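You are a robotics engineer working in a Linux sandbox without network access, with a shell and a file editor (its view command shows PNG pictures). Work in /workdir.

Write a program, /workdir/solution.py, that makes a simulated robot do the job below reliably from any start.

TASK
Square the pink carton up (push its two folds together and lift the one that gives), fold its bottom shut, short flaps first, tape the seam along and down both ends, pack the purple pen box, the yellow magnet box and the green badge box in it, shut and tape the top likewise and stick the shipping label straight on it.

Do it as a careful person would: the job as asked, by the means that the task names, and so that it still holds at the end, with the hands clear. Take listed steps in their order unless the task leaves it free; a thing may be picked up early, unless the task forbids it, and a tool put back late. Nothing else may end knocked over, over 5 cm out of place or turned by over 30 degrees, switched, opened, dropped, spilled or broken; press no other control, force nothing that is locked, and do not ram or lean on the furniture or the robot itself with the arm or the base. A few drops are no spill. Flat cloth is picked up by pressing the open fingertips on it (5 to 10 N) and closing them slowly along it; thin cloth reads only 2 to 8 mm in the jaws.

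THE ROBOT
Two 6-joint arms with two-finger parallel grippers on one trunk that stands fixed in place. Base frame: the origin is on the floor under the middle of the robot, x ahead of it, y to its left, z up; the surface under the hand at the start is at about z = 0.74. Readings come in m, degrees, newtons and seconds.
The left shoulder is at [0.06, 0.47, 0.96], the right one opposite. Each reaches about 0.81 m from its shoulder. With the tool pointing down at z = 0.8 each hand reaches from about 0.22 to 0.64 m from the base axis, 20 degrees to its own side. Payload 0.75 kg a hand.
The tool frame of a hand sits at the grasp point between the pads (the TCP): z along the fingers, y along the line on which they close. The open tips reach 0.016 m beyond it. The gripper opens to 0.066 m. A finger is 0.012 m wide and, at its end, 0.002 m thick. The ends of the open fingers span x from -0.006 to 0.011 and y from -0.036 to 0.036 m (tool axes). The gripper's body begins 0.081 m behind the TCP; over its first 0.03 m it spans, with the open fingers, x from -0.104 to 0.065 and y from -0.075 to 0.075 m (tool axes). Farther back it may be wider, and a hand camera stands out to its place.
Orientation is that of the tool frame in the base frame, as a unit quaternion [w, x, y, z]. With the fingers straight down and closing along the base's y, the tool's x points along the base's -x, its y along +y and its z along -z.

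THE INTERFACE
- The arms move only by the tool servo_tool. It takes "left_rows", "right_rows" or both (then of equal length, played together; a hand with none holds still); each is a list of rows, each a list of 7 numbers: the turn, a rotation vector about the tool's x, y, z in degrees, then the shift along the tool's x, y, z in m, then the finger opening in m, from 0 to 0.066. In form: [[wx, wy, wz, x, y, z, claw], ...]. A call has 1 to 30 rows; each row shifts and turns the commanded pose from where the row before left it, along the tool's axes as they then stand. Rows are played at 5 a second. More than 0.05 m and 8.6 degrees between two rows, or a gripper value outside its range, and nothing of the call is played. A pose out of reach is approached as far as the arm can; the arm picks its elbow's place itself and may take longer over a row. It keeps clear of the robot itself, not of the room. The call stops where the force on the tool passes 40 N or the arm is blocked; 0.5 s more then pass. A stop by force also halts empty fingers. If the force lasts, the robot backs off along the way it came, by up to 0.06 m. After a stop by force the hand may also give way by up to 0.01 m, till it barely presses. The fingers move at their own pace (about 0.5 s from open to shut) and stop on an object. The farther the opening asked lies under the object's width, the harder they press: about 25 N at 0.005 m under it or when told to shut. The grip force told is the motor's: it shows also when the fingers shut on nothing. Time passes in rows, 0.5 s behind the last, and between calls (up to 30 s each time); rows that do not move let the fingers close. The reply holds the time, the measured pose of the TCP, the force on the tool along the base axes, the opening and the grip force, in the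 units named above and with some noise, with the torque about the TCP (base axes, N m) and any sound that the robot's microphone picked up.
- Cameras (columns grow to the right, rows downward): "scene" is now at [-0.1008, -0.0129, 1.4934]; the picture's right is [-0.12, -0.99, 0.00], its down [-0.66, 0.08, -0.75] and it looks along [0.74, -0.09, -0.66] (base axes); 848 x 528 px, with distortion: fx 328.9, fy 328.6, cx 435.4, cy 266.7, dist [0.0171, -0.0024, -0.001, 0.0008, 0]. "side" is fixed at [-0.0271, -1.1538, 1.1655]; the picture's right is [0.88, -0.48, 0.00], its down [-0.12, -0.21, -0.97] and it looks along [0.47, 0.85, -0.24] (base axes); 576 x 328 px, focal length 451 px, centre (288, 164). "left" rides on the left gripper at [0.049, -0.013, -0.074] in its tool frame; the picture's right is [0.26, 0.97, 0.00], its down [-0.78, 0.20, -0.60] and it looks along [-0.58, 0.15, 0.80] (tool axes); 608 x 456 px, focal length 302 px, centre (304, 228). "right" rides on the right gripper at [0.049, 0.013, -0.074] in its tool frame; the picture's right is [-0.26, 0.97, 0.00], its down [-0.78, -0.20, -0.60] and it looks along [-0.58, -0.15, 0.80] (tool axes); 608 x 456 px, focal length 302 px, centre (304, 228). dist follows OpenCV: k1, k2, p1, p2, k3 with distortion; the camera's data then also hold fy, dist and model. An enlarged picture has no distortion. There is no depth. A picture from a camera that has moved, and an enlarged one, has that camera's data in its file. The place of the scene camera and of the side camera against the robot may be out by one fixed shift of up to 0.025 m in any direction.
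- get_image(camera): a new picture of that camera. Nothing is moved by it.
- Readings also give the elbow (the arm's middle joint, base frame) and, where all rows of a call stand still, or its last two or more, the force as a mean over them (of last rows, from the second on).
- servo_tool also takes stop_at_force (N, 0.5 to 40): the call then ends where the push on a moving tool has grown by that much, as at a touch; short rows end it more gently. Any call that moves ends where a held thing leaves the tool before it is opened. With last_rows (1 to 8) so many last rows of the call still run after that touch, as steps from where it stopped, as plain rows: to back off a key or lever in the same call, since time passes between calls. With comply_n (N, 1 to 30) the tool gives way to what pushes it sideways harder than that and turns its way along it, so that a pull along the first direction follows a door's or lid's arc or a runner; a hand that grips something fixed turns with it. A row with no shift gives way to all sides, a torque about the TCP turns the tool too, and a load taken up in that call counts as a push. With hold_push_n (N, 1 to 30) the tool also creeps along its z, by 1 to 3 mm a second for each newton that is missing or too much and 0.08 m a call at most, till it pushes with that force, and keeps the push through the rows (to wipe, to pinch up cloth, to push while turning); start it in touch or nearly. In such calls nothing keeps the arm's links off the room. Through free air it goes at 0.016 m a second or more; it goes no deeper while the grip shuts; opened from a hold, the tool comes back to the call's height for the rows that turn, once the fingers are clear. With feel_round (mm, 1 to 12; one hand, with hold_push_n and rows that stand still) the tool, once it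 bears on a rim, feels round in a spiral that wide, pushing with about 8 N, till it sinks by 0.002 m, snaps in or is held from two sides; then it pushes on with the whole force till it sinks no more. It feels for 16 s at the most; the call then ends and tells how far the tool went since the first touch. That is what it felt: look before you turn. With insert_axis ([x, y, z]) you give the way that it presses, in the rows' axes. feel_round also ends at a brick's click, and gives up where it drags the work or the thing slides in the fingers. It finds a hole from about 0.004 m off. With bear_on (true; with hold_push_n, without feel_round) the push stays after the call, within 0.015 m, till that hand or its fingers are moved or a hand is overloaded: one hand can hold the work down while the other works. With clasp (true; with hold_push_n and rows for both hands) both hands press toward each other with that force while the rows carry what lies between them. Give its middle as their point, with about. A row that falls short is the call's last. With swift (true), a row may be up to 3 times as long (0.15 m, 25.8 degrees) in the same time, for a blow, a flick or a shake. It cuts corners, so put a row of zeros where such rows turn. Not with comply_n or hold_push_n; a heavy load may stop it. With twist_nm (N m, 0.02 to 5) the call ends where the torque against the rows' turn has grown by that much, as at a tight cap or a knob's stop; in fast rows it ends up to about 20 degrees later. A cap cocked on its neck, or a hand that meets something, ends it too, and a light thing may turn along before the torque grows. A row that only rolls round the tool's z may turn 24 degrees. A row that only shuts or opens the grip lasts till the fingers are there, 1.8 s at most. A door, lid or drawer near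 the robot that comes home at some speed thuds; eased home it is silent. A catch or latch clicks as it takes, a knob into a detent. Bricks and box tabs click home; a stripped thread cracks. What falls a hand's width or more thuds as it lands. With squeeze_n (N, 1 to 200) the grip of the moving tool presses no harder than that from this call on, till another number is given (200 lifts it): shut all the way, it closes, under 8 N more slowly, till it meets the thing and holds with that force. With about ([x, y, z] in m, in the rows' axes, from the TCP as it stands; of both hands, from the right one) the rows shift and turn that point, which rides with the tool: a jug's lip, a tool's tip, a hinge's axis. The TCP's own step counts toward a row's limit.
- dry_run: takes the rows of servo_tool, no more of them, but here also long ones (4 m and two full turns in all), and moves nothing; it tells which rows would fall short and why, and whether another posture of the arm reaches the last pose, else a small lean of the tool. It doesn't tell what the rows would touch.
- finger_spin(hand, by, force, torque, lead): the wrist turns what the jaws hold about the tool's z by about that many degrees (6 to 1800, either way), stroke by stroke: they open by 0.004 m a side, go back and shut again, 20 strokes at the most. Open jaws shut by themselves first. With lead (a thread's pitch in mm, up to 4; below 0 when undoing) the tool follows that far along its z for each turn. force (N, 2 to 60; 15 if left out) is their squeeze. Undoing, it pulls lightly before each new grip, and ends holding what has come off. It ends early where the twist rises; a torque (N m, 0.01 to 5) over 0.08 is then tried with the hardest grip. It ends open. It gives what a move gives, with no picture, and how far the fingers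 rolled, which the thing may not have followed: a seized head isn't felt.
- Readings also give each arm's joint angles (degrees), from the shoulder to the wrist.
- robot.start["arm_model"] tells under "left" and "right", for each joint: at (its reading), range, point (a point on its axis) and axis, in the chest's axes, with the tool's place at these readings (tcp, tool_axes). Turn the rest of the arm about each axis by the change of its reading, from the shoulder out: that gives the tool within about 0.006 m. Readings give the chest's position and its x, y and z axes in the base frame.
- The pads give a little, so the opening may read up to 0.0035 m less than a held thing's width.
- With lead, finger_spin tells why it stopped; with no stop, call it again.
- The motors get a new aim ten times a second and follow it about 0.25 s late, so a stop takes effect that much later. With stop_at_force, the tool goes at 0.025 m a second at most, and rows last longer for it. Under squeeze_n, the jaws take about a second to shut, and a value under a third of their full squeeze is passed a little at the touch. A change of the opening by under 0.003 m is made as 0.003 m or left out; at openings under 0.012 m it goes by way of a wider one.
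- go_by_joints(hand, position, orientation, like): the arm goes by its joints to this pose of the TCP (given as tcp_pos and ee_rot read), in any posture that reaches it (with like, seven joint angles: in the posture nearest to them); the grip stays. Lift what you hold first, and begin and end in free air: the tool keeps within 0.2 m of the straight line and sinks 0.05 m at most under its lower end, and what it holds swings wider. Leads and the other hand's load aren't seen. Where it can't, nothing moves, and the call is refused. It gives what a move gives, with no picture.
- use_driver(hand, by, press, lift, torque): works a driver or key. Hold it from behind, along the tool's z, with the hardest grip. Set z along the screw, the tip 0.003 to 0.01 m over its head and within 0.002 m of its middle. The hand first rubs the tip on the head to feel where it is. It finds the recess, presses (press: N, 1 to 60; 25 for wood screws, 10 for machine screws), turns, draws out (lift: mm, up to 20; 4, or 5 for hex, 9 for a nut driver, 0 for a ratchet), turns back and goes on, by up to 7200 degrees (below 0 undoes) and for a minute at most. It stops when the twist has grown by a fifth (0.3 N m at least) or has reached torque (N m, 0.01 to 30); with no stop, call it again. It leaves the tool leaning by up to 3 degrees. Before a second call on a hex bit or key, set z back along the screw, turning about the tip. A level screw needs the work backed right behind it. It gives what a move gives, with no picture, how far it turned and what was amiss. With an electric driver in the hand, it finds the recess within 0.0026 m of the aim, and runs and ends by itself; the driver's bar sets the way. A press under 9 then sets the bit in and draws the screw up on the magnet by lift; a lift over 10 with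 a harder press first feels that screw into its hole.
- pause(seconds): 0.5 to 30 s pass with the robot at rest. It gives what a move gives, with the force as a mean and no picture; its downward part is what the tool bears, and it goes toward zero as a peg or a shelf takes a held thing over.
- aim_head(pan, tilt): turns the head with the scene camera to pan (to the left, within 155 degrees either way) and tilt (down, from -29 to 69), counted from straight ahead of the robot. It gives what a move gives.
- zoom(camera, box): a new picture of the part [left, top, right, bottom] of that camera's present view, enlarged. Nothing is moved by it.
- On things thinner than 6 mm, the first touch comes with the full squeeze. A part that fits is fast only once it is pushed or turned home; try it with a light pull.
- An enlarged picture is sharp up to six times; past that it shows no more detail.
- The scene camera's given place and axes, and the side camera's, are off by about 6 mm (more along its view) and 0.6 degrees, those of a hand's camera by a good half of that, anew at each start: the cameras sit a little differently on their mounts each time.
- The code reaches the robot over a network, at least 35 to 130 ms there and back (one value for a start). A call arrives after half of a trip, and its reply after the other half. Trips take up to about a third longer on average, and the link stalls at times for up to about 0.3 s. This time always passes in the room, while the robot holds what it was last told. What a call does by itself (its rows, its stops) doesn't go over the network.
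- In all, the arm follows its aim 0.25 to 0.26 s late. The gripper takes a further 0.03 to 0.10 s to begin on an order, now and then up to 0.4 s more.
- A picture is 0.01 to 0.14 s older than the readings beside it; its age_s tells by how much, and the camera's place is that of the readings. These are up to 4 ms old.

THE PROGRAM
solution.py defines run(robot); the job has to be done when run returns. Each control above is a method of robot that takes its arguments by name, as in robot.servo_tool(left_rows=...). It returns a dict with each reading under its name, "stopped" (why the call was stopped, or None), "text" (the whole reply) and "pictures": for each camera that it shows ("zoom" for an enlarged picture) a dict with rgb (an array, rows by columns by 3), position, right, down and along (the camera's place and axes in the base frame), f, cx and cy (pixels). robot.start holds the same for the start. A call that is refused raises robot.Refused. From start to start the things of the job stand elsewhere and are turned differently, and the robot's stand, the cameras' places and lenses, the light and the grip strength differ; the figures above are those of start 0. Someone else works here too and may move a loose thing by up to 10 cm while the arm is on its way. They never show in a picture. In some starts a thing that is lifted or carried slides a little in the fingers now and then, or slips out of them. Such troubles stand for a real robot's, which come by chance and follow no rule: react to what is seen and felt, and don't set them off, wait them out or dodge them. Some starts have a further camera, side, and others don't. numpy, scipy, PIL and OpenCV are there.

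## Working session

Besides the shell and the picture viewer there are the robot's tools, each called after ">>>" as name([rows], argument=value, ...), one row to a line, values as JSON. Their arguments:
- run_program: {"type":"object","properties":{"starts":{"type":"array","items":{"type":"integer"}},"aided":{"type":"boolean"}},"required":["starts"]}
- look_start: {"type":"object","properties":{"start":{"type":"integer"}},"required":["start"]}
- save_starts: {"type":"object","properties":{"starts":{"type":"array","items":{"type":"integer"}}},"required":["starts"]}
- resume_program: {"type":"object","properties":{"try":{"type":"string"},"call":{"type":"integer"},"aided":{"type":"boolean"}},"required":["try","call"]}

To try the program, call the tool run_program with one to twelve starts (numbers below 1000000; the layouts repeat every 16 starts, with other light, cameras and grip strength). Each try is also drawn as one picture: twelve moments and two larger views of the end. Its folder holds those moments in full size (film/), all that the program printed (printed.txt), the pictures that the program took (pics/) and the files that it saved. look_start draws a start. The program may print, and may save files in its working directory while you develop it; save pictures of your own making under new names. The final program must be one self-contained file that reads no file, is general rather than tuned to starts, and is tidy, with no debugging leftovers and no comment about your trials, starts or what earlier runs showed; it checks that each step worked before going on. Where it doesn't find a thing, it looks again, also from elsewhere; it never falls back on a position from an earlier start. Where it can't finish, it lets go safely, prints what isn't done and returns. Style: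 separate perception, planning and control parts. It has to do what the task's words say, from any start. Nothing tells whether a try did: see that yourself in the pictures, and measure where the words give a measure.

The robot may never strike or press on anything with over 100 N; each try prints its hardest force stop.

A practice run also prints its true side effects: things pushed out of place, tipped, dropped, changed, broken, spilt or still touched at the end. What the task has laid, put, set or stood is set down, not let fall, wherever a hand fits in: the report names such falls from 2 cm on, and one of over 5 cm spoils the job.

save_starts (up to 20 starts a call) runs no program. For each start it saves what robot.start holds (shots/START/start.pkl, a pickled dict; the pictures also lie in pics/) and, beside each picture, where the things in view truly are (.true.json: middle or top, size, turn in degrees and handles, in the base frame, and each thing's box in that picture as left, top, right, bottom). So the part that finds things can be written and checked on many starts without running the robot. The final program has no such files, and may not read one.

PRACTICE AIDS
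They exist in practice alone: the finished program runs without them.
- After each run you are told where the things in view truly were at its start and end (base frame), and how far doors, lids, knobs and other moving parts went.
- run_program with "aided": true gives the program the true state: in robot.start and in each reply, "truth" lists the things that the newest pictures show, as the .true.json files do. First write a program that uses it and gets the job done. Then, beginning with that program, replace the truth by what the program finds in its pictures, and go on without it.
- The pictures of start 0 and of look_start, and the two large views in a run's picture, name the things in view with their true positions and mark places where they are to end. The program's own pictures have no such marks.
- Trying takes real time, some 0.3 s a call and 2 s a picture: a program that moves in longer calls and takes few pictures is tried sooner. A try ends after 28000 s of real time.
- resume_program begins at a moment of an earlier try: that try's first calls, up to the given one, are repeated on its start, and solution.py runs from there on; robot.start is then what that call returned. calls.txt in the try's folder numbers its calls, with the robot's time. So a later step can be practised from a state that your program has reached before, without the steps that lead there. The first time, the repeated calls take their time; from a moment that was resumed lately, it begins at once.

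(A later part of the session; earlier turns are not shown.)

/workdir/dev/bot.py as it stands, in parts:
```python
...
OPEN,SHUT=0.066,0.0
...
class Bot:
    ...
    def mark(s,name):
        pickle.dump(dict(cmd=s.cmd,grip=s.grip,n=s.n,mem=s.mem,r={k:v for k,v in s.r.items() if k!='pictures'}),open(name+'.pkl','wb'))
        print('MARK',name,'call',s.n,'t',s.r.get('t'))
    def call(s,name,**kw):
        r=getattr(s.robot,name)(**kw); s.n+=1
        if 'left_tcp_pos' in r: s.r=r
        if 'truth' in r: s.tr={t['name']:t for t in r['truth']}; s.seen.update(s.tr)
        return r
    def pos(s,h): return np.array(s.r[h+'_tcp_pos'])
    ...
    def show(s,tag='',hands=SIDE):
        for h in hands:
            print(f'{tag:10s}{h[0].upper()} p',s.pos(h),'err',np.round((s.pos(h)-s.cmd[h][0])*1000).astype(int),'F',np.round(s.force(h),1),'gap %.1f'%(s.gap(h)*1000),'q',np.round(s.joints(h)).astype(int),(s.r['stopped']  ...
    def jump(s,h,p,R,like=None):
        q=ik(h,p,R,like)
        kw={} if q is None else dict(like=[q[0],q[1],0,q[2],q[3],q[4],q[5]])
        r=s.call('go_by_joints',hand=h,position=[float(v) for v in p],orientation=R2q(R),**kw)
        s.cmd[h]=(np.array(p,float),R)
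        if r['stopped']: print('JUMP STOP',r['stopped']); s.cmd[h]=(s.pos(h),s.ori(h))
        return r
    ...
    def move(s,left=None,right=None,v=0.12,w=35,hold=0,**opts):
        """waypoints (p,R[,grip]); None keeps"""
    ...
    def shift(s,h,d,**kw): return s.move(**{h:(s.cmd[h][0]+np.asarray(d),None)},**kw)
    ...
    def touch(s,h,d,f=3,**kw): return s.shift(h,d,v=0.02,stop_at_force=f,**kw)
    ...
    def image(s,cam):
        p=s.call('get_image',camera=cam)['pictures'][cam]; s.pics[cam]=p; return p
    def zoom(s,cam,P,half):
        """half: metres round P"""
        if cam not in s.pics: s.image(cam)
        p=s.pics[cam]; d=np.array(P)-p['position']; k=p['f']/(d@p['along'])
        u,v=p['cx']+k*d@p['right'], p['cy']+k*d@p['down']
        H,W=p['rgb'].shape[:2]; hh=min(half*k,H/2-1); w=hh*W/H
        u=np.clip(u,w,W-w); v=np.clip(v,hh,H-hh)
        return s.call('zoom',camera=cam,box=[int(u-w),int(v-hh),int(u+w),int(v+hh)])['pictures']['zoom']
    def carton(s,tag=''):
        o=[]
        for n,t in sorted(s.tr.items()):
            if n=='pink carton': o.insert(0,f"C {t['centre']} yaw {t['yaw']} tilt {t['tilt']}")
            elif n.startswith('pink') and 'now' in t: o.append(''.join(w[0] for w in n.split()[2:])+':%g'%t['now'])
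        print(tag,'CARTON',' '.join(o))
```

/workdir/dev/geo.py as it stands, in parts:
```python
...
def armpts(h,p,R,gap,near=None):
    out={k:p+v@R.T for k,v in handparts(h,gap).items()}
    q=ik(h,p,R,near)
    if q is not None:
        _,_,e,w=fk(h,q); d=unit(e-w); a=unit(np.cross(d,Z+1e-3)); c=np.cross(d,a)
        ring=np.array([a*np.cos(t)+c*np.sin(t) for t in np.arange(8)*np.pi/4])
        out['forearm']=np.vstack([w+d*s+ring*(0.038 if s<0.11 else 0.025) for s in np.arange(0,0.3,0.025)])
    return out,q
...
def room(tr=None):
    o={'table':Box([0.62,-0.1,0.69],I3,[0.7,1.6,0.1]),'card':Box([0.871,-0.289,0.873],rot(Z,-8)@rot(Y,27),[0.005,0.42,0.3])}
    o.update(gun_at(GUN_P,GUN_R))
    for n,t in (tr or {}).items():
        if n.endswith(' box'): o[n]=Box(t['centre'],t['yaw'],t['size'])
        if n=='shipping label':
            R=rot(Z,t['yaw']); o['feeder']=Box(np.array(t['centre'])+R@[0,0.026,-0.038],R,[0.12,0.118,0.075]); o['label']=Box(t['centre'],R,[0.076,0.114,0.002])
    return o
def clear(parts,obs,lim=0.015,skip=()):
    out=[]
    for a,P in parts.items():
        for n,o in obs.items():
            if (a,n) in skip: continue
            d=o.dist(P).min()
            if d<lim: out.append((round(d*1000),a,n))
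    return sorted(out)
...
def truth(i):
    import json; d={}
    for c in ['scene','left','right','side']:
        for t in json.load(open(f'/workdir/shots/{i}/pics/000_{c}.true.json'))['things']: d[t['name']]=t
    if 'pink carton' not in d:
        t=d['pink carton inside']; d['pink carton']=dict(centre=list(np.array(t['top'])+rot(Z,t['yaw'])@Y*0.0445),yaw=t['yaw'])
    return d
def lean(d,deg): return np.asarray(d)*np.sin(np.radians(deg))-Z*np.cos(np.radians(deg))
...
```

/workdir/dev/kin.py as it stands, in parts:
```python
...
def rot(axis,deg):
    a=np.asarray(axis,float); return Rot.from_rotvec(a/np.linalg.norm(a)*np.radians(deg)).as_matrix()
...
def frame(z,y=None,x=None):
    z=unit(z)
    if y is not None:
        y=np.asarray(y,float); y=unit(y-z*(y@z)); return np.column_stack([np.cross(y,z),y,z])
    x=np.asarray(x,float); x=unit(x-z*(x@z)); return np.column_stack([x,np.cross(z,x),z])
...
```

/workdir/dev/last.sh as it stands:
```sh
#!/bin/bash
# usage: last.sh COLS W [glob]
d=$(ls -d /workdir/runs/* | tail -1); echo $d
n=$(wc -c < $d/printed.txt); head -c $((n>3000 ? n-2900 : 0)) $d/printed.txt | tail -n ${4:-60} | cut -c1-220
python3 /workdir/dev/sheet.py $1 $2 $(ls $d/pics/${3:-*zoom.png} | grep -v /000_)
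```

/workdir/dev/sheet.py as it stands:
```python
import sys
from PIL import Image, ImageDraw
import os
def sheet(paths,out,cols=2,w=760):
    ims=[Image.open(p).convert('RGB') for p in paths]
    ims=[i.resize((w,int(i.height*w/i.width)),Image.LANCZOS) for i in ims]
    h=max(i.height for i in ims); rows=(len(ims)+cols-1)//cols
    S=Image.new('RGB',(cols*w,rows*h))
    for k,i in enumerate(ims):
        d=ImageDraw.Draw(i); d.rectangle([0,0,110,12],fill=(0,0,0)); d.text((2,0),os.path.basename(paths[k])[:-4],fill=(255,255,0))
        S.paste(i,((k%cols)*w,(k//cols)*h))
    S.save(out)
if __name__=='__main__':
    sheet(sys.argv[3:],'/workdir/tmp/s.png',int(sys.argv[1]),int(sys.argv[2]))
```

>>> resume_program(try="010_start11", call=18, aided=true)

```text
start 11: the program ran to its end; ended at 30 s after 15 calls; force stops 0; side effects: order carton is still touched; order carton right is still touched; order carton back is still touched; order carton left is still touched; picture: runs/020_start11/film.png
truly, at the start (base frame, m): pink carton middle [0.461, -0.084, 0.742], turned -97.0 degrees; purple pen box middle [0.489, 0.245, 0.755], turned -160.0 degrees; pink carton inside top [0.417, -0.079, 0.828], turned -97.0 degrees; yellow magnet box middle [0.353, 0.112, 0.756], turned 101.0 degrees; green badge box middle [0.497, 0.152, 0.758], turned 174.0 degrees; shipping label middle [0.648, 0.115, 0.815], turned -118.0 degrees; pink carton front bottom flap middle [0.368, -0.073, 0.742], turned to 0.0 degrees (shut 90.0, open 0.0); pink carton left bottom flap middle [0.376, -0.038, 0.749], turned to 0.0 degrees (shut 90.0, open 0.0); pink carton back bottom flap middle [0.347, -0.241, 0.752], turned to 0.0 degrees (shut 90.0, open 0.0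); pink carton left wall middle [0.466, -0.05, 0.749], turned to 2.0 degrees (shut 90.0, open 0.0); pink carton back wall middle [0.44, -0.253, 0.752], turned to 178.0 degrees (shut 90.0, open 0.0); pink carton left top flap middle [0.555, -0.061, 0.749], turned to 0.0 degrees (shut 90.0, open 0.0); pink carton front top flap middle [0.554, -0.096, 0.742], turned to 0.0 degrees (shut 90.0, open 0.0); pink carton back top flap middle [0.533, -0.265, 0.752], turned to 0.0 degrees (shut 90.0, open 0.0)
truly, at the end (base frame, m): pink carton middle [0.491, -0.071, 0.742], turned -101.0 degrees; purple pen box middle [0.489, 0.245, 0.755], turned -160.0 degrees; pink carton inside top [0.447, -0.063, 0.829], turned -101.0 degrees; yellow magnet box middle [0.353, 0.112, 0.756], turned 101.0 degrees; green badge box middle [0.497, 0.152, 0.758], turned 174.0 degrees; shipping label middle [0.648, 0.115, 0.815], turned -118.0 degrees; pink carton left wall middle [0.498, -0.037, 0.749], turned to 2.0 degrees (shut 90.0, open 0.0); pink carton left bottom flap middle [0.409, -0.02, 0.749], turned to 0.0 degrees (shut 90.0, open 0.0); pink carton back wall middle [0.459, -0.238, 0.751], turned to 178.0 degrees (shut 90.0, open 0.0); pink carton right bottom flap middle [0.364, -0.256, 0.744], turned to -0.0 degrees (shut 90.0, open 0.0); pink carton left top flap middle [0.586, -0.054, 0.749], turned to 0.0 degrees (shut 90.0, open 0.0); pink carton front bottom flap middle [0.399, -0.054, 0.742], turned to -0.0 degrees (shut 90.0, open 0.0); pink carton back top flap middle [0.551, -0.256, 0.751], turned to 0.0 degrees (shut 90.0, open 0.0); pink carton back bottom flap middle [0.367, -0.22, 0.751], turned to 0.0 degrees (shut 90.0, open 0.0); teal tape gun middle [0.494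, -0.516, 0.769], turned 10.0 degrees; pink carton front top flap middle [0.583, -0.089, 0.742], turned to -0.0 degrees (shut 90.0, open 0.0)
truly, parts that move: pink carton front bottom flap turns from 90 (shut) to 0 (open) degrees: 0 at the start, 0 to 0 on the way, -0 at the end; pink carton left bottom flap turns from 90 (shut) to 0 (open) degrees: 0 at the start, 0 to 0 on the way, 0 at the end; pink carton back bottom flap turns from 90 (shut) to 0 (open) degrees: 0 at the start, 0 to 0 on the way, 0 at the end; pink carton left wall turns from 90 (shut) to 0 (open) degrees: 2 at the start, 2 to 2 on the way, 2 at the end; pink carton back wall turns from 90 (shut) to 0 (open) degrees: 178 at the start, 178 to 178 on the way, 178 at the end; pink carton left top flap turns from 90 (shut) to 0 (open) degrees: 0 at the start, 0 to 0 on the way, 0 at the end; pink carton front top flap turns from 90 (shut) to 0 (open) degrees: 0 at the start, 0 to 0 on the way, -0 at the end; pink carton back top flap turns from 90 (shut) to 0 (open) degrees: 0 at the start, 0 to 0 on the way, 0 at the end
push      L p [0.484 0.058 0.761] err [14 17  1] F [-3.9  9.8  2.8] gap 65.8 q [ 37  56  61  25  54 -72] 
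push      R p [ 0.427 -0.369  0.76 ] err [ -2 -20  -1] F [-4.7 -9.2  3.8] gap 65.8 q [ 11  28 116  15  35  97] 
 CARTON C [0.473, -0.07, 0.742] yaw -99.0 tilt 0 bbf:0 btf:0 bw:178 fbf:0 ftf:-0 lbf:0 ltf:0 lw:2 rbf:-0
push      L p [0.488 0.058 0.761] err [18 23  1] F [-3.7 12.6  4.1] gap 66.1 q [ 37  56  59  25  55 -71] 
push      R p [ 0.43  -0.369  0.76 ] err [  0 -25  -1] F [ -5.1 -11.5   4.3] gap 65.8 q [ 11  28 115  15  36  97] 
 CARTON C [0.476, -0.069, 0.742] yaw -99.0 tilt 0 bbf:0 btf:0 bw:178 fbf:-0 ftf:-0 lbf:0 ltf:0 lw:2 rbf:-0
push      L p [0.491 0.058 0.761] err [21 28  1] F [-4.8 15.4  4.9] gap 66.1 q [ 37  57  58  24  56 -71] 
push      R p [ 0.432 -0.369  0.76 ] err [  1 -29  -1] F [ -5.4 -13.9   5.4] gap 65.8 q [ 11  28 115  14  36  98] 
 CARTON C [0.478, -0.069, 0.742] yaw -99.0 tilt 0 bbf:0 btf:0 bw:178 fbf:-0 ftf:-0 lbf:0 ltf:0 lw:2 rbf:-0
push      L p [0.493 0.057 0.761] err [25 34  0] F [-5.9 18.7  6.5] gap 66.1 q [ 37  58  57  23  57 -70] 
push      R p [ 0.432 -0.369  0.759] err [  1 -34  -1] F [ -6.4 -16.7   6.6] gap 65.8 q [ 11  28 114  14  36  99] 
 CARTON C [0.48, -0.07, 0.742] yaw -100.0 tilt 0 bbf:0 btf:0 bw:178 fbf:-0 ftf:-0 lbf:0 ltf:0 lw:2 rbf:-0
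push      L p [0.496 0.057 0.761] err [28 40  1] F [-6.3 21.8  9.1] gap 66.1 q [ 37  58  56  23  57 -69] 
push      R p [ 0.433 -0.369  0.759] err [  2 -39  -1] F [ -7.4 -19.6   8.4] gap 65.8 q [ 11  28 114  14  36  99] 
 CARTON C [0.483, -0.07, 0.742] yaw -100.0 tilt 0 bbf:0 btf:0 bw:178 fbf:-0 ftf:-0 lbf:0 ltf:0 lw:2 rbf:-0
push      L p [0.501 0.056 0.76 ] err [34 45  0] F [-7.8 25.6 11.1] gap 66.1 q [ 37  59  54  22  58 -68] 
push      R p [ 0.435 -0.369  0.759] err [  3 -45  -1] F [ -8.4 -23.   10.5] gap 65.8 q [ 11  29 114  13  36 100] 
 CARTON C [0.487, -0.071, 0.742] yaw -100.0 tilt 0 bbf:0 btf:0 bw:178 fbf:-0 ftf:-0 lbf:0 ltf:0 lw:2 rbf:-0
push      L p [0.506 0.056 0.76 ] err [40 51  0] F [-7.8 27.  11. ] gap 66.1 q [ 37  60  52  22  59 -68] 
push      R p [ 0.437 -0.369  0.76 ] err [  4 -50  -1] F [ -9.6 -24.8  11.5] gap 65.8 q [ 11  29 113  13  36 101] 
 CARTON C [0.491, -0.071, 0.742] yaw -101.0 tilt 0 bbf:0 btf:0 bw:178 fbf:-0 ftf:-0 lbf:0 ltf:0 lw:2 rbf:-0
```

```bash
cd /workdir
cat > solution.py <<'E'
import sys; sys.path.insert(0,'/workdir/dev')
from bot import *
from geo import *
def run(robot):
    b=Bot(robot)
    b.call('aim_head',pan=-12,tilt=48); b.image('scene'); b.image('side')
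    c=np.array([0.461,-0.084,0.74]); u=rot(Z,-97)@X; a=np.cross(Z,u)
    LF=c-u*0.122; H=c+u*0.12; RF=H+u*0.172
    RL=frame(lean(u,35),y=-u); RR=frame(lean(-u,15),y=-u)
    pl=LF-u*0.018-RL[:,2]*0.016; pr=RF+u*0.02-RR[:,2]*0.016
    print(clear(armpts('right',pr,RR,0.0)[0],room(truth(11))),clear(armpts('left',pl,RL,0.0)[0],room(truth(11))))
    b.jump('left',pl+Z*0.08,RL); b.jump('right',pr+Z*0.08,RR)
    b.move((pl+Z*0.028,None,SHUT),(pr+Z*0.025,None,SHUT))
    b.touch('left',-Z*0.04,5); b.touch('right',-Z*0.04,5); b.show('touch')
    b.move((b.cmd['left'][0]-Z*0.001,None),(b.cmd['right'][0]+Z*0.002,None))
    b.shift('left',u*0.018); b.shift('right',-u*0.018);b.show('in')
    b.mark('down'); l0=b.pos('left'); r0=b.pos('right')
    b.image('left'); b.image('right')
    def see(tag): b.show(tag); b.zoom('scene',c+u*0.1,0.17); b.carton()
    b.move((b.cmd['left'][0]+u*0.012-a*0.012,None),(b.cmd['right'][0]-u*0.012,None),hold=2); see('push')
    b.shift('right',Z*0.025,v=0.03,hold=2); see('lift')
    b.mark('lifted')
    for i in range(4):
        b.move((b.cmd['left'][0]+u*0.010-a*0.008,None),(b.cmd['right'][0]-u*0.008+Z*0.004,None),hold=2); see('push')
E
```

```text
(no output)
```

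>>> run_program(starts=[11], aided=true)

```text
start 11: the program ran to its end; ended at 20 s after 25 calls; force stops 0; side effects: order carton is still touched; order carton back is still touched; picture: runs/021_start11/film.png
truly, at the start (base frame, m): pink carton middle [0.461, -0.084, 0.742], turned -97.0 degrees; purple pen box middle [0.489, 0.245, 0.755], turned -160.0 degrees; pink carton inside top [0.417, -0.079, 0.828], turned -97.0 degrees; yellow magnet box middle [0.353, 0.112, 0.756], turned 101.0 degrees; green badge box middle [0.497, 0.152, 0.758], turned 174.0 degrees; shipping label middle [0.648, 0.115, 0.815], turned -118.0 degrees; pink carton front bottom flap middle [0.368, -0.073, 0.742], turned to 0.0 degrees (shut 90.0, open 0.0); pink carton left bottom flap middle [0.376, -0.038, 0.749], turned to 0.0 degrees (shut 90.0, open 0.0); pink carton back bottom flap middle [0.347, -0.241, 0.752], turned to 0.0 degrees (shut 90.0, open 0.0); pink carton left wall middle [0.466, -0.05, 0.749], turned to 2.0 degrees (shut 90.0, open 0.0); pink carton back wall middle [0.44, -0.253, 0.752], turned to 178.0 degrees (shut 90.0, open 0.0); pink carton left top flap middle [0.555, -0.061, 0.749], turned to 0.0 degrees (shut 90.0, open 0.0); pink carton front top flap middle [0.554, -0.096, 0.742], turned to 0.0 degrees (shut 90.0, open 0.0); pink carton back top flap middle [0.533, -0.265, 0.752], turned to 0.0 degrees (shut 90.0, open 0.0)
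truly, at the end (base frame, m): pink carton middle [0.465, -0.08, 0.751], turned -96.0 degrees; purple pen box middle [0.489, 0.245, 0.755], turned -160.0 degrees; pink carton inside top [0.421, -0.068, 0.837], turned -96.0 degrees; yellow magnet box middle [0.353, 0.112, 0.756], turned 101.0 degrees; green badge box middle [0.498, 0.151, 0.758], turned 174.0 degrees; shipping label middle [0.648, 0.115, 0.815], turned -118.0 degrees; pink carton right wall middle [0.442, -0.283, 0.77], turned to 2.0 degrees (shut 90.0, open 0.0); pink carton left wall middle [0.469, -0.044, 0.755], turned to 2.0 degrees (shut 90.0, open 0.0); pink carton left bottom flap middle [0.379, -0.034, 0.755], turned to 0.0 degrees (shut 90.0, open 0.0); pink carton right bottom flap middle [0.353, -0.273, 0.77], turned to -0.0 degrees (shut 90.0, open 0.0); pink carton back wall middle [0.446, -0.247, 0.774], turned to 178.0 degrees (shut 90.0, open 0.0); pink carton left top flap middle [0.558, -0.054, 0.755], turned to 0.0 degrees (shut 90.0, open 0.0); pink carton front bottom flap middle [0.371, -0.069, 0.751], turned to 0.0 degrees (shut 90.0, open 0.0); pink carton back bottom flap middle [0.353, -0.237, 0.774], turned to 0.0 degrees (shut 90.0, open 0.0); pink carton back top flap middle [0.539, -0.258, 0.774], turned to 0.0 degrees (shut 90.0, open 0.0); pink carton front top flap middle [0.558, -0.09, 0.751], turned to 0.0 degrees (shut 90.0, open 0.0)
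truly, parts that move: pink carton front bottom flap turns from 90 (shut) to 0 (open) degrees: 0 at the start, 0 to 0 on the way, 0 at the end; pink carton left bottom flap turns from 90 (shut) to 0 (open) degrees: 0 at the start, 0 to 0 on the way, 0 at the end; pink carton back bottom flap turns from 90 (shut) to 0 (open) degrees: 0 at the start, 0 to 0 on the way, 0 at the end; pink carton left wall turns from 90 (shut) to 0 (open) degrees: 2 at the start, 2 to 2 on the way, 2 at the end; pink carton back wall turns from 90 (shut) to 0 (open) degrees: 178 at the start, 178 to 178 on the way, 178 at the end; pink carton left top flap turns from 90 (shut) to 0 (open) degrees: 0 at the start, 0 to 0 on the way, 0 at the end; pink carton front top flap turns from 90 (shut) to 0 (open) degrees: 0 at the start, 0 to 0 on the way, 0 at the end; pink carton back top flap turns from 90 (shut) to 0 (open) degrees: 0 at the start, 0 to 0 on the way, 0 at the end
0  0] F [-0.4  1.3 -1.2] gap 0.0 q [34 53 72 43 48  0] stopped in row 8 (right hand): the force on the tool changed by as much as was asked; the 
touch     R p [ 0.422 -0.397  0.758] err [0 0 0] F [-0.1  1.1  3.4] gap 0.0 q [  3  27 119  27  34 -12] stopped in row 8 (right hand): the force on the tool changed by as much as was asked; the 
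in        L p [0.476 0.051 0.759] err [2 2 2] F [-3.   2.   1.3] gap 0.0 q [35 54 68 42 49  3] 
in        R p [ 0.419 -0.382  0.758] err [-4 -3 -2] F [-1.6  0.2  0.6] gap 0.0 q [  6  27 119  26  34 -10] 
MARK down call 11 t 12.1
push      L p [0.474 0.049 0.757] err [15 10  1] F [2.2 1.6 3.9] gap 0.0 q [36 54 69 42 48  3] 
push      R p [ 0.423 -0.377  0.759] err [ -2 -10   0] F [-2.8 -4.3  0.7] gap 0.0 q [  7  27 118  26  34  -8] 
 CARTON C [0.463, -0.081, 0.742] yaw -97.0 tilt 0 bbf:0 btf:0 bw:178 fbf:0 lbf:0 ltf:0 lw:2 rbf:-0 rw:2
lift      L p [0.474 0.049 0.757] err [14 10  1] F [2.6 1.9 2.9] gap 0.0 q [36 54 69 42 47  4] 
lift      R p [ 0.421 -0.376  0.777] err [-5 -9 -8] F [-0.2 -3.4 -2.2] gap 0.0 q [  7  25 118  24  38  -5] 
 CARTON C [0.462, -0.081, 0.747] yaw -97.0 tilt 2 bbf:0 btf:0 bw:178 fbf:0 ftf:0 lbf:0 ltf:0 lw:2 rbf:-0 rw:2
MARK lifted call 17 t 15.4
push      L p [0.474 0.049 0.757] err [24 19  1] F [4.  4.8 5.2] gap 0.0 q [36 54 70 42 46  4] 
push      R p [ 0.421 -0.375  0.78 ] err [ -5 -16  -9] F [-1.1 -6.4 -2.2] gap 0.0 q [  7  24 118  23  38  -3] 
 CARTON C [0.462, -0.08, 0.748] yaw -97.0 tilt 3 bbf:0 btf:0 bw:178 fbf:0 ftf:0 lbf:0 ltf:0 lw:2 rbf:-0 rw:2
push      L p [0.474 0.049 0.757] err [33 28  0] F [5.2 7.3 5.5] gap 0.0 q [36 53 71 42 45  5] 
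push      R p [ 0.423 -0.375  0.783] err [ -4 -24 -10] F [ -2.2 -10.9  -1.5] gap 0.0 q [  8  24 117  22  39  -1] 
 CARTON C [0.463, -0.08, 0.749] yaw -97.0 tilt 3 bbf:0 btf:0 bw:178 fbf:0 ftf:0 lbf:0 ltf:0 lw:2 rbf:-0 rw:2
push      L p [0.474 0.05  0.757] err [42 37  0] F [ 5.2 11.3  6.2] gap 0.0 q [36 53 72 42 44  6] 
push      R p [ 0.426 -0.374  0.786] err [ -3 -31 -11] F [ -2.6 -13.7  -1.1] gap 0.0 q [  8  24 117  21  39   0] 
 CARTON C [0.464, -0.08, 0.75] yaw -97.0 tilt 4 bbf:0 btf:0 bw:178 fbf:0 ftf:0 lbf:0 ltf:0 lw:2 rbf:-0 rw:2
push      L p [0.474 0.05  0.757] err [51 46  0] F [ 5.  15.9  7.6] gap 0.0 q [37 53 72 41 43  7] 
push      R p [ 0.428 -0.374  0.79 ] err [ -1 -39 -10] F [ -2.5 -17.6  -0.6] gap 0.0 q [  8  23 116  20  40   2] 
 CARTON C [0.465, -0.08, 0.751] yaw -96.0 tilt 4 bbf:0 btf:0 bw:178 fbf:0 ftf:0 lbf:0 ltf:0 lw:2 rbf:-0 rw:2
```

```bash
cd /workdir; dev/last.sh 4 450 '*[tm].png'
```

```text
/workdir/runs/021_start11
```

View /workdir/tmp/s.png

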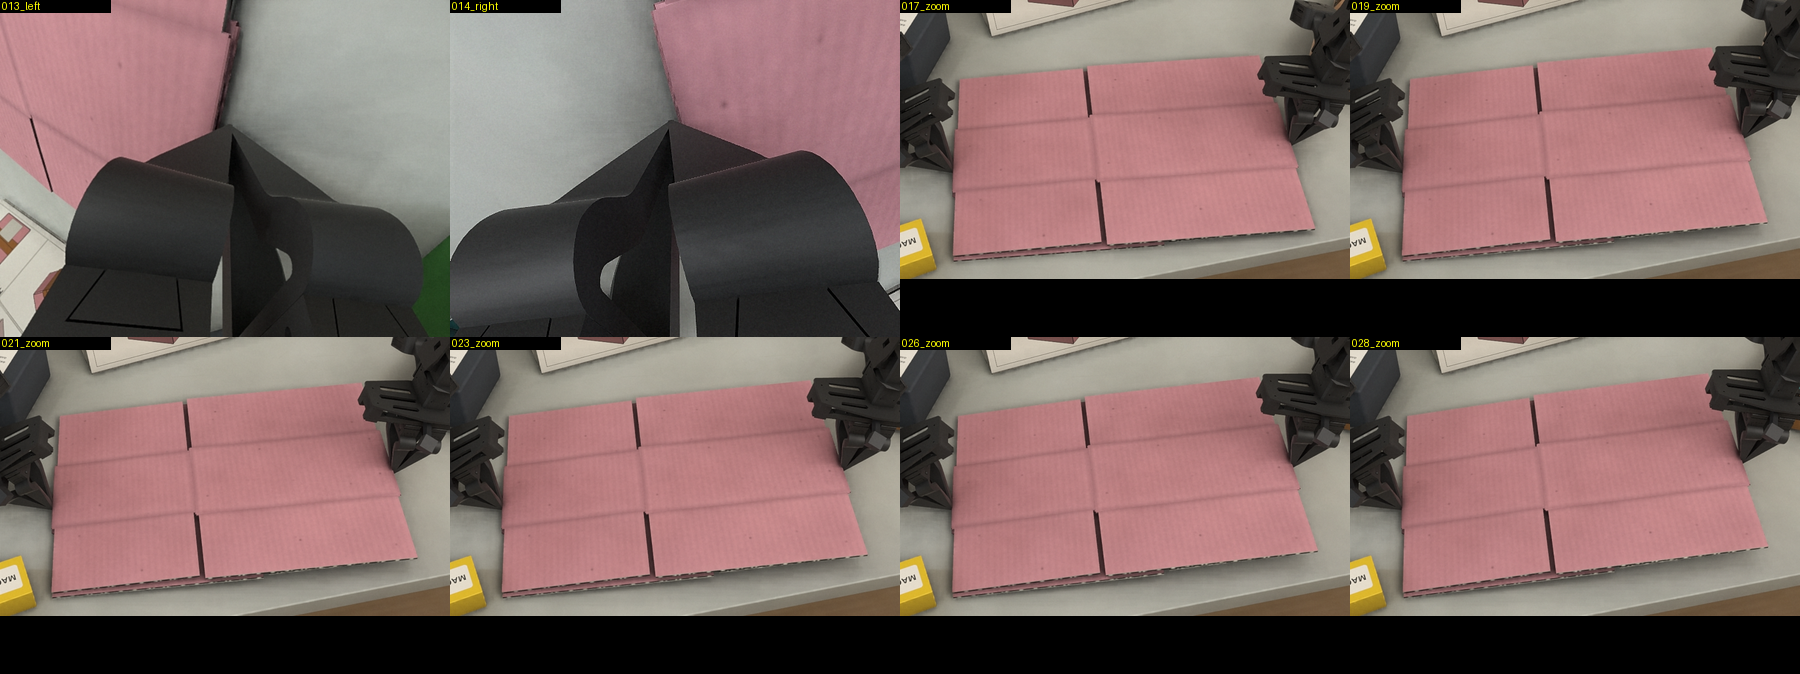

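```bash
cd /workdir; cat > solution.py <<'E'
import sys; sys.path.insert(0,'/workdir/dev')
from bot import *
from geo import *
def run(robot):
    b=Bot(robot,'/workdir/runs/021_start11/lifted.pkl')
    c=np.array([0.461,-0.084,0.74]); u=rot(Z,-97)@X; a=np.cross(Z,u)
    b.image('scene')
    def see(tag): b.show(tag); b.zoom('scene',c+u*0.1+Z*0.04,0.18); b.carton()
    b.move((b.cmd['left'][0]+u*0.036-a*0.030,None),(b.cmd['right'][0]-u*0.028+Z*0.016,None),v=0.03,hold=2); see('push')
    b.mark('pushed')
    for i in range(6):
        t=np.radians(5+3*i)
        b.shift('right',0.021*(Z*np.cos(t)-u*np.sin(t)),v=0.03,hold=2); see('lift')
        if b.tr['pink carton left wall']['now']>10: break
E
```

```text
(no output)
```

>>> resume_program(try="021_start11", call=17, aided=true)

```text
start 11: the program ran to its end; ended at 29 s after 15 calls; force stops 0; side effects: order carton right is still touched; order carton left is still touched; picture: runs/022_start11/film.png
truly, at the start (base frame, m): pink carton middle [0.461, -0.084, 0.742], turned -97.0 degrees; purple pen box middle [0.489, 0.245, 0.755], turned -160.0 degrees; pink carton inside top [0.417, -0.079, 0.828], turned -97.0 degrees; yellow magnet box middle [0.353, 0.112, 0.756], turned 101.0 degrees; green badge box middle [0.497, 0.152, 0.758], turned 174.0 degrees; shipping label middle [0.648, 0.115, 0.815], turned -118.0 degrees; pink carton front bottom flap middle [0.368, -0.073, 0.742], turned to 0.0 degrees (shut 90.0, open 0.0); pink carton left bottom flap middle [0.376, -0.038, 0.749], turned to 0.0 degrees (shut 90.0, open 0.0); pink carton back bottom flap middle [0.347, -0.241, 0.752], turned to 0.0 degrees (shut 90.0, open 0.0); pink carton left wall middle [0.466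, -0.05, 0.749], turned to 2.0 degrees (shut 90.0, open 0.0); pink carton back wall middle [0.44, -0.253, 0.752], turned to 178.0 degrees (shut 90.0, open 0.0); pink carton left top flap middle [0.555, -0.061, 0.749], turned to 0.0 degrees (shut 90.0, open 0.0); pink carton front top flap middle [0.554, -0.096, 0.742], turned to 0.0 degrees (shut 90.0, open 0.0); pink carton back top flap middle [0.533, -0.265, 0.752], turned to 0.0 degrees (shut 90.0, open 0.0)
truly, at the end (base frame, m): pink carton middle [0.467, -0.072, 0.788], turned -95.0 degrees; purple pen box middle [0.489, 0.245, 0.755], turned -160.0 degrees; pink carton inside top [0.426, -0.035, 0.868], turned -95.0 degrees; yellow magnet box middle [0.353, 0.112, 0.756], turned 101.0 degrees; green badge box middle [0.497, 0.151, 0.758], turned 174.0 degrees; shipping label middle [0.648, 0.115, 0.815], turned -118.0 degrees; pink carton left wall middle [0.47, -0.037, 0.781], turned to 2.0 degrees (shut 90.0, open 0.0); pink carton right wall middle [0.449, -0.26, 0.869], turned to 2.0 degrees (shut 90.0, open 0.0); pink carton left bottom flap middle [0.38, -0.028, 0.781], turned to 0.0 degrees (shut 90.0, open 0.0); pink carton right bottom flap middle [0.36, -0.251, 0.869], turned to -0.0 degrees (shut 90.0, open 0.0); pink carton back wall middle [0.452, -0.224, 0.862], turned to 178.0 degrees (shut 90.0, open 0.0); pink carton left top flap middle [0.559, -0.045, 0.78], turned to 0.0 degrees (shut 90.0, open 0.0); pink carton front bottom flap middle [0.373, -0.063, 0.788], turned to -0.0 degrees (shut 90.0, open 0.0); pink carton back bottom flap middle [0.359, -0.216, 0.862], turned to 0.0 degrees (shut 90.0, open 0.0); pink carton front top flap middle [0.56, -0.081, 0.787], turned to -0.0 degrees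 (shut 90.0, open 0.0); pink carton back top flap middle [0.546, -0.233, 0.861], turned to 0.0 degrees (shut 90.0, open 0.0)
truly, parts that move: pink carton front bottom flap turns from 90 (shut) to 0 (open) degrees: 0 at the start, 0 to 0 on the way, -0 at the end; pink carton left bottom flap turns from 90 (shut) to 0 (open) degrees: 0 at the start, 0 to 0 on the way, 0 at the end; pink carton back bottom flap turns from 90 (shut) to 0 (open) degrees: 0 at the start, 0 to 0 on the way, 0 at the end; pink carton left wall turns from 90 (shut) to 0 (open) degrees: 2 at the start, 2 to 2 on the way, 2 at the end; pink carton back wall turns from 90 (shut) to 0 (open) degrees: 178 at the start, 178 to 178 on the way, 178 at the end; pink carton left top flap turns from 90 (shut) to 0 (open) degrees: 0 at the start, 0 to 0 on the way, 0 at the end; pink carton front top flap turns from 90 (shut) to 0 (open) degrees: 0 at the start, 0 to 0 on the way, -0 at the end; pink carton back top flap turns from 90 (shut) to 0 (open) degrees: 0 at the start, 0 to 0 on the way, 0 at the end
push      L p [0.473 0.05  0.757] err [48 43  0] F [ 3.8 15.3  7.9] gap 0.0 q [37 53 72 42 44  6] 
push      R p [ 0.428 -0.374  0.789] err [ -1 -35 -12] F [ -2.5 -16.4  -0.7] gap 0.0 q [  8  24 116  20  40   2] 
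 CARTON C [0.464, -0.08, 0.751] yaw -96.0 tilt 4 bbf:0 btf:0 bw:178 fbf:0 ftf:0 lbf:0 ltf:0 lw:2 rbf:-0
MARK pushed call 20 t 18.1
lift      L p [0.473 0.05  0.757] err [48 43  0] F [ 4.2 15.8  7.6] gap 0.0 q [37 53 72 42 43  6] 
lift      R p [ 0.429 -0.371  0.809] err [  0 -34 -12] F [ -2.2 -14.9  -0.4] gap 0.0 q [  8  21 115  19  43   4] 
 CARTON C [0.464, -0.079, 0.756] yaw -96.0 tilt 7 bbf:0 btf:0 bw:178 fbf:0 ftf:0 lbf:0 ltf:0 lw:2 rbf:-0
lift      L p [0.473 0.05  0.757] err [48 43  0] F [ 4.4 15.4  6.8] gap 0.0 q [37 53 72 42 43  6] 
lift      R p [ 0.429 -0.367  0.832] err [  0 -33 -11] F [ -2.  -14.3   0.7] gap 0.0 q [  9  18 114  18  46   6] 
 CARTON C [0.464, -0.078, 0.763] yaw -96.0 tilt 10 bbf:0 btf:0 bw:178 fbf:0 ftf:0 lbf:0 ltf:0 lw:2 rbf:-0
lift      L p [0.473 0.05  0.757] err [47 43  0] F [ 4.6 14.7  6. ] gap 0.0 q [37 53 72 42 43  6] 
lift      R p [ 0.432 -0.362  0.853] err [  2 -32 -10] F [ -1.8 -13.5   0.6] gap 0.0 q [ 10  16 112  17  50   8] 
 CARTON C [0.465, -0.077, 0.769] yaw -96.0 tilt 13 bbf:0 btf:0 bw:178 fbf:0 ftf:0 lbf:0 ltf:0 lw:2 rbf:-0
lift      L p [0.473 0.05  0.757] err [47 43  0] F [ 4.5 14.8  5.2] gap 0.0 q [37 53 72 42 43  6] 
lift      R p [ 0.433 -0.357  0.872] err [  3 -32 -11] F [ -1.4 -13.    1.6] gap 0.0 q [ 10  14 111  16  53  10] 
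 CARTON C [0.466, -0.076, 0.775] yaw -96.0 tilt 16 bbf:0 btf:0 bw:178 fbf:-0 ftf:0 lbf:0 ltf:0 lw:2 rbf:-0
lift      L p [0.473 0.05  0.757] err [47 43  0] F [ 4.9 15.3  5.5] gap 0.0 q [37 53 72 42 43  6] 
lift      R p [ 0.435 -0.35   0.894] err [  4 -31 -10] F [ -1.8 -13.1   2. ] gap 0.0 q [ 12  12 109  15  56  13] 
 CARTON C [0.466, -0.074, 0.781] yaw -96.0 tilt 19 bbf:0 btf:0 bw:178 fbf:-0 ftf:-0 lbf:0 ltf:0 lw:2 rbf:-0
lift      L p [0.473 0.05  0.757] err [47 43  0] F [ 5.5 14.4  5.4] gap 0.0 q [37 53 72 42 43  6] 
lift      R p [ 0.437 -0.342  0.915] err [  5 -30  -8] F [ -1.5 -12.7   2.7] gap 0.0 q [ 13  10 106  14  60  15] 
 CARTON C [0.467, -0.072, 0.788] yaw -95.0 tilt 22 bbf:0 btf:0 bw:178 fbf:-0 ftf:-0 lbf:0 ltf:0 lw:2 rbf:-0
```

```bash
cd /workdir
cat > solution.py <<'E'
import sys; sys.path.insert(0,'/workdir/dev')
from bot import *
from geo import *
def run(robot):
    b=Bot(robot,'/workdir/runs/022_start11/pushed.pkl')
    c=np.array([0.461,-0.084,0.74]); u=rot(Z,-97)@X; a=np.cross(Z,u)
    b.image('scene')
    def see(tag): b.zoom('scene',c+u*0.1+Z*0.04,0.18); b.carton()
    b.shift('right',0.03*Z,v=0.03)
    for i in range(9):
        p=b.pos('right')
        b.move((b.cmd['left'][0]+u*0.006-a*0.005,None),(b.cmd['right'][0]-u*0.005,None),v=0.03,hold=2); b.show('push')
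        if np.linalg.norm(b.pos('right')-p)>0.01 or b.r['stopped']: break
    see('end')
E
```

```text
(no output)
```

>>> resume_program(try="022_start11", call=20, aided=true)

```text
start 11: the program ran to its end; ended at 23 s after 5 calls; force stops 0; side effects: order carton is still touched; order carton right is still touched; picture: runs/023_start11/film.png
truly, at the start (base frame, m): pink carton middle [0.461, -0.084, 0.742], turned -97.0 degrees; purple pen box middle [0.489, 0.245, 0.755], turned -160.0 degrees; pink carton inside top [0.417, -0.079, 0.828], turned -97.0 degrees; yellow magnet box middle [0.353, 0.112, 0.756], turned 101.0 degrees; green badge box middle [0.497, 0.152, 0.758], turned 174.0 degrees; shipping label middle [0.648, 0.115, 0.815], turned -118.0 degrees; pink carton front bottom flap middle [0.368, -0.073, 0.742], turned to 0.0 degrees (shut 90.0, open 0.0); pink carton left bottom flap middle [0.376, -0.038, 0.749], turned to 0.0 degrees (shut 90.0, open 0.0); pink carton back bottom flap middle [0.347, -0.241, 0.752], turned to 0.0 degrees (shut 90.0, open 0.0); pink carton left wall middle [0.466, -0.05, 0.749], turned to 2.0 degrees (shut 90.0, open 0.0); pink carton back wall middle [0.44, -0.253, 0.752], turned to 178.0 degrees (shut 90.0, open 0.0); pink carton left top flap middle [0.555, -0.061, 0.749], turned to 0.0 degrees (shut 90.0, open 0.0); pink carton front top flap middle [0.554, -0.096, 0.742], turned to 0.0 degrees (shut 90.0, open 0.0); pink carton back top flap middle [0.533, -0.265, 0.752], turned to 0.0 degrees (shut 90.0, open 0.0)
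truly, at the end (base frame, m): pink carton middle [0.466, -0.079, 0.76], turned -96.0 degrees; purple pen box middle [0.489, 0.245, 0.755], turned -160.0 degrees; pink carton inside top [0.423, -0.061, 0.846], turned -96.0 degrees; yellow magnet box middle [0.353, 0.112, 0.756], turned 101.0 degrees; green badge box middle [0.497, 0.151, 0.758], turned 174.0 degrees; shipping label middle [0.648, 0.115, 0.815], turned -118.0 degrees; pink carton left wall middle [0.469, -0.043, 0.762], turned to 2.0 degrees (shut 90.0, open 0.0); pink carton right wall middle [0.446, -0.28, 0.795], turned to 2.0 degrees (shut 90.0, open 0.0); pink carton left bottom flap middle [0.38, -0.034, 0.762], turned to 0.0 degrees (shut 90.0, open 0.0); pink carton right bottom flap middle [0.357, -0.271, 0.795], turned to -0.0 degrees (shut 90.0, open 0.0); pink carton back wall middle [0.45, -0.244, 0.796], turned to 178.0 degrees (shut 90.0, open 0.0); pink carton left top flap middle [0.559, -0.052, 0.762], turned to 0.0 degrees (shut 90.0, open 0.0); pink carton front bottom flap middle [0.372, -0.07, 0.76], turned to 0.0 degrees (shut 90.0, open 0.0); pink carton back bottom flap middle [0.356, -0.235, 0.796], turned to 0.0 degrees (shut 90.0, open 0.0); pink carton back top flap middle [0.543, -0.253, 0.796], turned to 0.0 degrees (shut 90.0, open 0.0); pink carton front top flap middle [0.559, -0.088, 0.76], turned to 0.0 degrees (shut 90.0, open 0.0)
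truly, parts that move: pink carton front bottom flap turns from 90 (shut) to 0 (open) degrees: 0 at the start, 0 to 0 on the way, 0 at the end; pink carton left bottom flap turns from 90 (shut) to 0 (open) degrees: 0 at the start, 0 to 0 on the way, 0 at the end; pink carton back bottom flap turns from 90 (shut) to 0 (open) degrees: 0 at the start, 0 to 0 on the way, 0 at the end; pink carton left wall turns from 90 (shut) to 0 (open) degrees: 2 at the start, 2 to 2 on the way, 2 at the end; pink carton back wall turns from 90 (shut) to 0 (open) degrees: 178 at the start, 178 to 178 on the way, 178 at the end; pink carton left top flap turns from 90 (shut) to 0 (open) degrees: 0 at the start, 0 to 0 on the way, 0 at the end; pink carton front top flap turns from 90 (shut) to 0 (open) degrees: 0 at the start, 0 to 0 on the way, 0 at the end; pink carton back top flap turns from 90 (shut) to 0 (open) degrees: 0 at the start, 0 to 0 on the way, 0 at the end
push      L p [0.473 0.05  0.757] err [53 48  1] F [ 5.4 16.2  7.7] gap 0.0 q [37 52 73 42 43  7] 
push      R p [ 0.43  -0.37   0.821] err [  1 -35 -10] F [ -2.2 -15.8   0.8] gap 0.0 q [  8  19 115  18  45   5] 
   STOP stopped in row 4 (left hand): the arm was blocked (hand on something outside); the commanded pose is now the measured one
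push      L p [0.473 0.05  0.757] err [0 0 0] F [ 3.9 20.   9.5] gap 0.0 q [37 52 73 41 42  8] stopped in row 4 (left hand): the arm was blocked (hand on something outside); the command
push      R p [ 0.433 -0.37   0.823] err [0 0 0] F [ -3.2 -17.7   1.4] gap 0.0 q [  8  19 114  18  45   6] stopped in row 4 (left hand): the arm was blocked (hand on something outside); the command
 CARTON C [0.466, -0.079, 0.76] yaw -96.0 tilt 9 bbf:0 btf:0 bw:178 fbf:0 ftf:0 lbf:0 ltf:0 lw:2 rbf:-0 rw:2
```

```bash
cd /workdir
cat > solution.py <<'E'
import sys; sys.path.insert(0,'/workdir/dev')
from bot import *
from geo import *
def run(robot):
    b=Bot(robot,'/workdir/runs/010_start11/pushed.pkl')
    c=np.array([0.461,-0.084,0.74]); u=rot(Z,-97)@X; a=np.cross(Z,u)
    b.image('scene')
    p0=b.cmd['right'][0]; l0=b.cmd['left'][0]
    for th in [10,20,30,45,47,49,51,53,55,57,60]:
        t=np.radians(th); d=(np.cos(t)-1)*u*0.17+Z*np.sin(t)*0.17*(1-th/90*0.15); s=u*0.07*min(1,th/60)**2
        b.move((l0+s,frame(lean(u,25+22*min(1,th/60)**2),x=-u)),(p0+d+s,None),v=0.05,hold=2)
        if th>=45:
            b.show('th %d'%th); b.zoom('scene',c+u*0.08+Z*0.05,0.18); b.carton()
            if b.tr['pink carton left wall']['now']>10: break
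            b.zoom('scene',b.pos('right'),0.04); b.zoom('scene',b.pos('left'),0.04)
E
```

```text
(no output)
```

>>> resume_program(try="010_start11", call=18, aided=true)

```text
start 11: the program ran to its end; ended at 33 s after 26 calls; force stops 0; side effects: order carton is still touched; order carton left is still touched; order carton right is still touched; picture: runs/024_start11/film.png
truly, at the start (base frame, m): pink carton middle [0.461, -0.084, 0.742], turned -97.0 degrees; purple pen box middle [0.489, 0.245, 0.755], turned -160.0 degrees; pink carton inside top [0.417, -0.079, 0.828], turned -97.0 degrees; yellow magnet box middle [0.353, 0.112, 0.756], turned 101.0 degrees; green badge box middle [0.497, 0.152, 0.758], turned 174.0 degrees; shipping label middle [0.648, 0.115, 0.815], turned -118.0 degrees; pink carton front bottom flap middle [0.368, -0.073, 0.742], turned to 0.0 degrees (shut 90.0, open 0.0); pink carton left bottom flap middle [0.376, -0.038, 0.749], turned to 0.0 degrees (shut 90.0, open 0.0); pink carton back bottom flap middle [0.347, -0.241, 0.752], turned to 0.0 degrees (shut 90.0, open 0.0); pink carton left wall middle [0.466, -0.05, 0.749], turned to 2.0 degrees (shut 90.0, open 0.0); pink carton back wall middle [0.44, -0.253, 0.752], turned to 178.0 degrees (shut 90.0, open 0.0); pink carton left top flap middle [0.555, -0.061, 0.749], turned to 0.0 degrees (shut 90.0, open 0.0); pink carton front top flap middle [0.554, -0.096, 0.742], turned to 0.0 degrees (shut 90.0, open 0.0); pink carton back top flap middle [0.533, -0.265, 0.752], turned to 0.0 degrees (shut 90.0, open 0.0)
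truly, at the end (base frame, m): pink carton middle [0.473, -0.118, 0.744], turned -100.0 degrees; purple pen box middle [0.489, 0.245, 0.755], turned -160.0 degrees; pink carton inside top [0.429, -0.111, 0.831], turned -100.0 degrees; yellow magnet box middle [0.353, 0.112, 0.756], turned 101.0 degrees; green badge box middle [0.497, 0.152, 0.758], turned 174.0 degrees; shipping label middle [0.648, 0.115, 0.815], turned -118.0 degrees; pink carton left wall middle [0.484, -0.052, 0.814], turned to 50.8 degrees (shut 90.0, open 0.0); pink carton right wall middle [0.443, -0.291, 0.807], turned to 50.8 degrees (shut 90.0, open 0.0); pink carton left bottom flap middle [0.396, -0.037, 0.814], turned to -0.0 degrees (shut 90.0, open 0.0); pink carton left top flap middle [0.573, -0.068, 0.814], turned to 0.0 degrees (shut 90.0, open 0.0); pink carton back wall middle [0.454, -0.226, 0.878], turned to 129.2 degrees (shut 90.0, open 0.0); pink carton right top flap middle [0.531, -0.307, 0.807], turned to 0.1 degrees (shut 90.0, open 0.0); pink carton right bottom flap middle [0.354, -0.276, 0.807], turned to -0.0 degrees (shut 90.0, open 0.0); pink carton front bottom flap middle [0.381, -0.101, 0.744], turned to 0.6 degrees (shut 90.0, open 0.0); pink carton back top flap middle [0.546, -0.242, 0.877], turned to 0.0 degrees (shut 90.0, open 0.0); pink carton back bottom flap middle [0.362, -0.21, 0.878], turned to 0.0 degrees (shut 90.0, open 0.0)
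truly, parts that move: pink carton front bottom flap turns from 90 (shut) to 0 (open) degrees: 0 at the start, 0 to 0.6 on the way, 0.6 at the end; pink carton left bottom flap turns from 90 (shut) to 0 (open) degrees: 0 at the start, 0 to 0 on the way, -0 at the end; pink carton back bottom flap turns from 90 (shut) to 0 (open) degrees: 0 at the start, 0 to 0 on the way, 0 at the end; pink carton left wall turns from 90 (shut) to 0 (open) degrees: 2 at the start, 2 to 50.8 on the way, 50.8 at the end; pink carton back wall turns from 90 (shut) to 0 (open) degrees: 178 at the start, 129.2 to 178 on the way, 129.2 at the end; pink carton left top flap turns from 90 (shut) to 0 (open) degrees: 0 at the start, 0 to 0 on the way, 0 at the end; pink carton front top flap turns from 90 (shut) to 0 (open) degrees: 0 at the start, 0 to 0.6 on the way, 0.6 at the end; pink carton back top flap turns from 90 (shut) to 0 (open) degrees: 0 at the start, 0 to 0 on the way, 0 at the end
th 45     L p [0.496 0.045 0.761] err [29 37  1] F [-6.2 20.8 10.9] gap 66.1 q [ 35  57  62  40  50 -83] 
th 45     R p [ 0.429 -0.371  0.862] err [  0 -27 -10] F [ -1.6 -12.8   1.2] gap 66.1 q [ 11  15 111  10  53 104] 
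 CARTON C [0.48, -0.084, 0.774] yaw -100.0 tilt 14 bbf:0 btf:0 bw:178 fbf:-0 ftf:0.2 lbf:0 ltf:0 lw:2 rbf:-0
th 47     L p [0.498 0.043 0.762] err [31 38  2] F [-4.8 21.9 11.6] gap 66.1 q [ 35  58  62  42  50 -85] 
th 47     R p [ 0.43  -0.372  0.865] err [  0 -29 -10] F [ -1.5 -13.9   1.6] gap 66.1 q [ 11  14 111  10  54 104] 
 CARTON C [0.481, -0.086, 0.775] yaw -101.0 tilt 14 bbf:0 btf:0 bw:178 fbf:-0 ftf:0.2 lbf:0 ltf:0 lw:2 rbf:-0
th 49     L p [0.499 0.042 0.762] err [33 41  1] F [-7.2 24.2 12.7] gap 66.1 q [ 34  58  61  43  50 -86] 
th 49     R p [ 0.43  -0.373  0.869] err [  1 -30  -9] F [ -1.5 -14.8   2.2] gap 66.1 q [ 11  14 111   9  54 105] 
 CARTON C [0.483, -0.087, 0.777] yaw -101.0 tilt 15 bbf:0 btf:0 bw:178 fbf:-0 ftf:0.2 lbf:0 ltf:0 lw:2 rbf:-0
th 51     L p [0.501 0.039 0.762] err [36 42  2] F [-4.  23.4 11.2] gap 66.1 q [ 34  58  61  45  50 -88] 
th 51     R p [ 0.431 -0.374  0.872] err [  1 -32  -9] F [ -1.3 -15.8   2.1] gap 66.1 q [ 11  14 110   9  55 105] 
 CARTON C [0.484, -0.09, 0.778] yaw -101.0 tilt 15 bbf:0 btf:0 bw:178 fbf:-0 ftf:0.2 lbf:0 ltf:0 lw:2 rbf:-0
th 53     L p [0.503 0.038 0.762] err [38 45  2] F [-3.4 23.6 10.8] gap 66.1 q [ 34  59  61  47  49 -89] 
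th 53     R p [ 0.432 -0.375  0.875] err [  1 -34  -9] F [ -1.5 -16.3   2.6] gap 66.1 q [ 10  13 110   9  55 105] 
 CARTON C [0.485, -0.092, 0.777] yaw -101.0 tilt 15 bbf:0 btf:0 bw:176 fbf:-0 ftf:0.2 lbf:0 ltf:0 lw:4 rbf:-0
th 55     L p [0.49  0.017 0.762] err [25 28  2] F [-2.2 12.9  6.1] gap 66.1 q [ 36  59  61  50  48 -90] 
th 55     R p [ 0.432 -0.358  0.882] err [  1 -17  -5] F [-0.6 -7.3  3.3] gap 66.1 q [ 12  13 109  10  56 105] 
 CARTON C [0.473, -0.118, 0.744] yaw -100.0 tilt 1 bbf:0 btf:0 bw:129.2 fbf:0.6 lbf:-0 ltf:0 lw:50.8 rbf:-0 rtf:0.1 rw:50.8
```

```bash
cd /workdir; dev/last.sh 6 320
```

```text
/workdir/runs/024_start11
```

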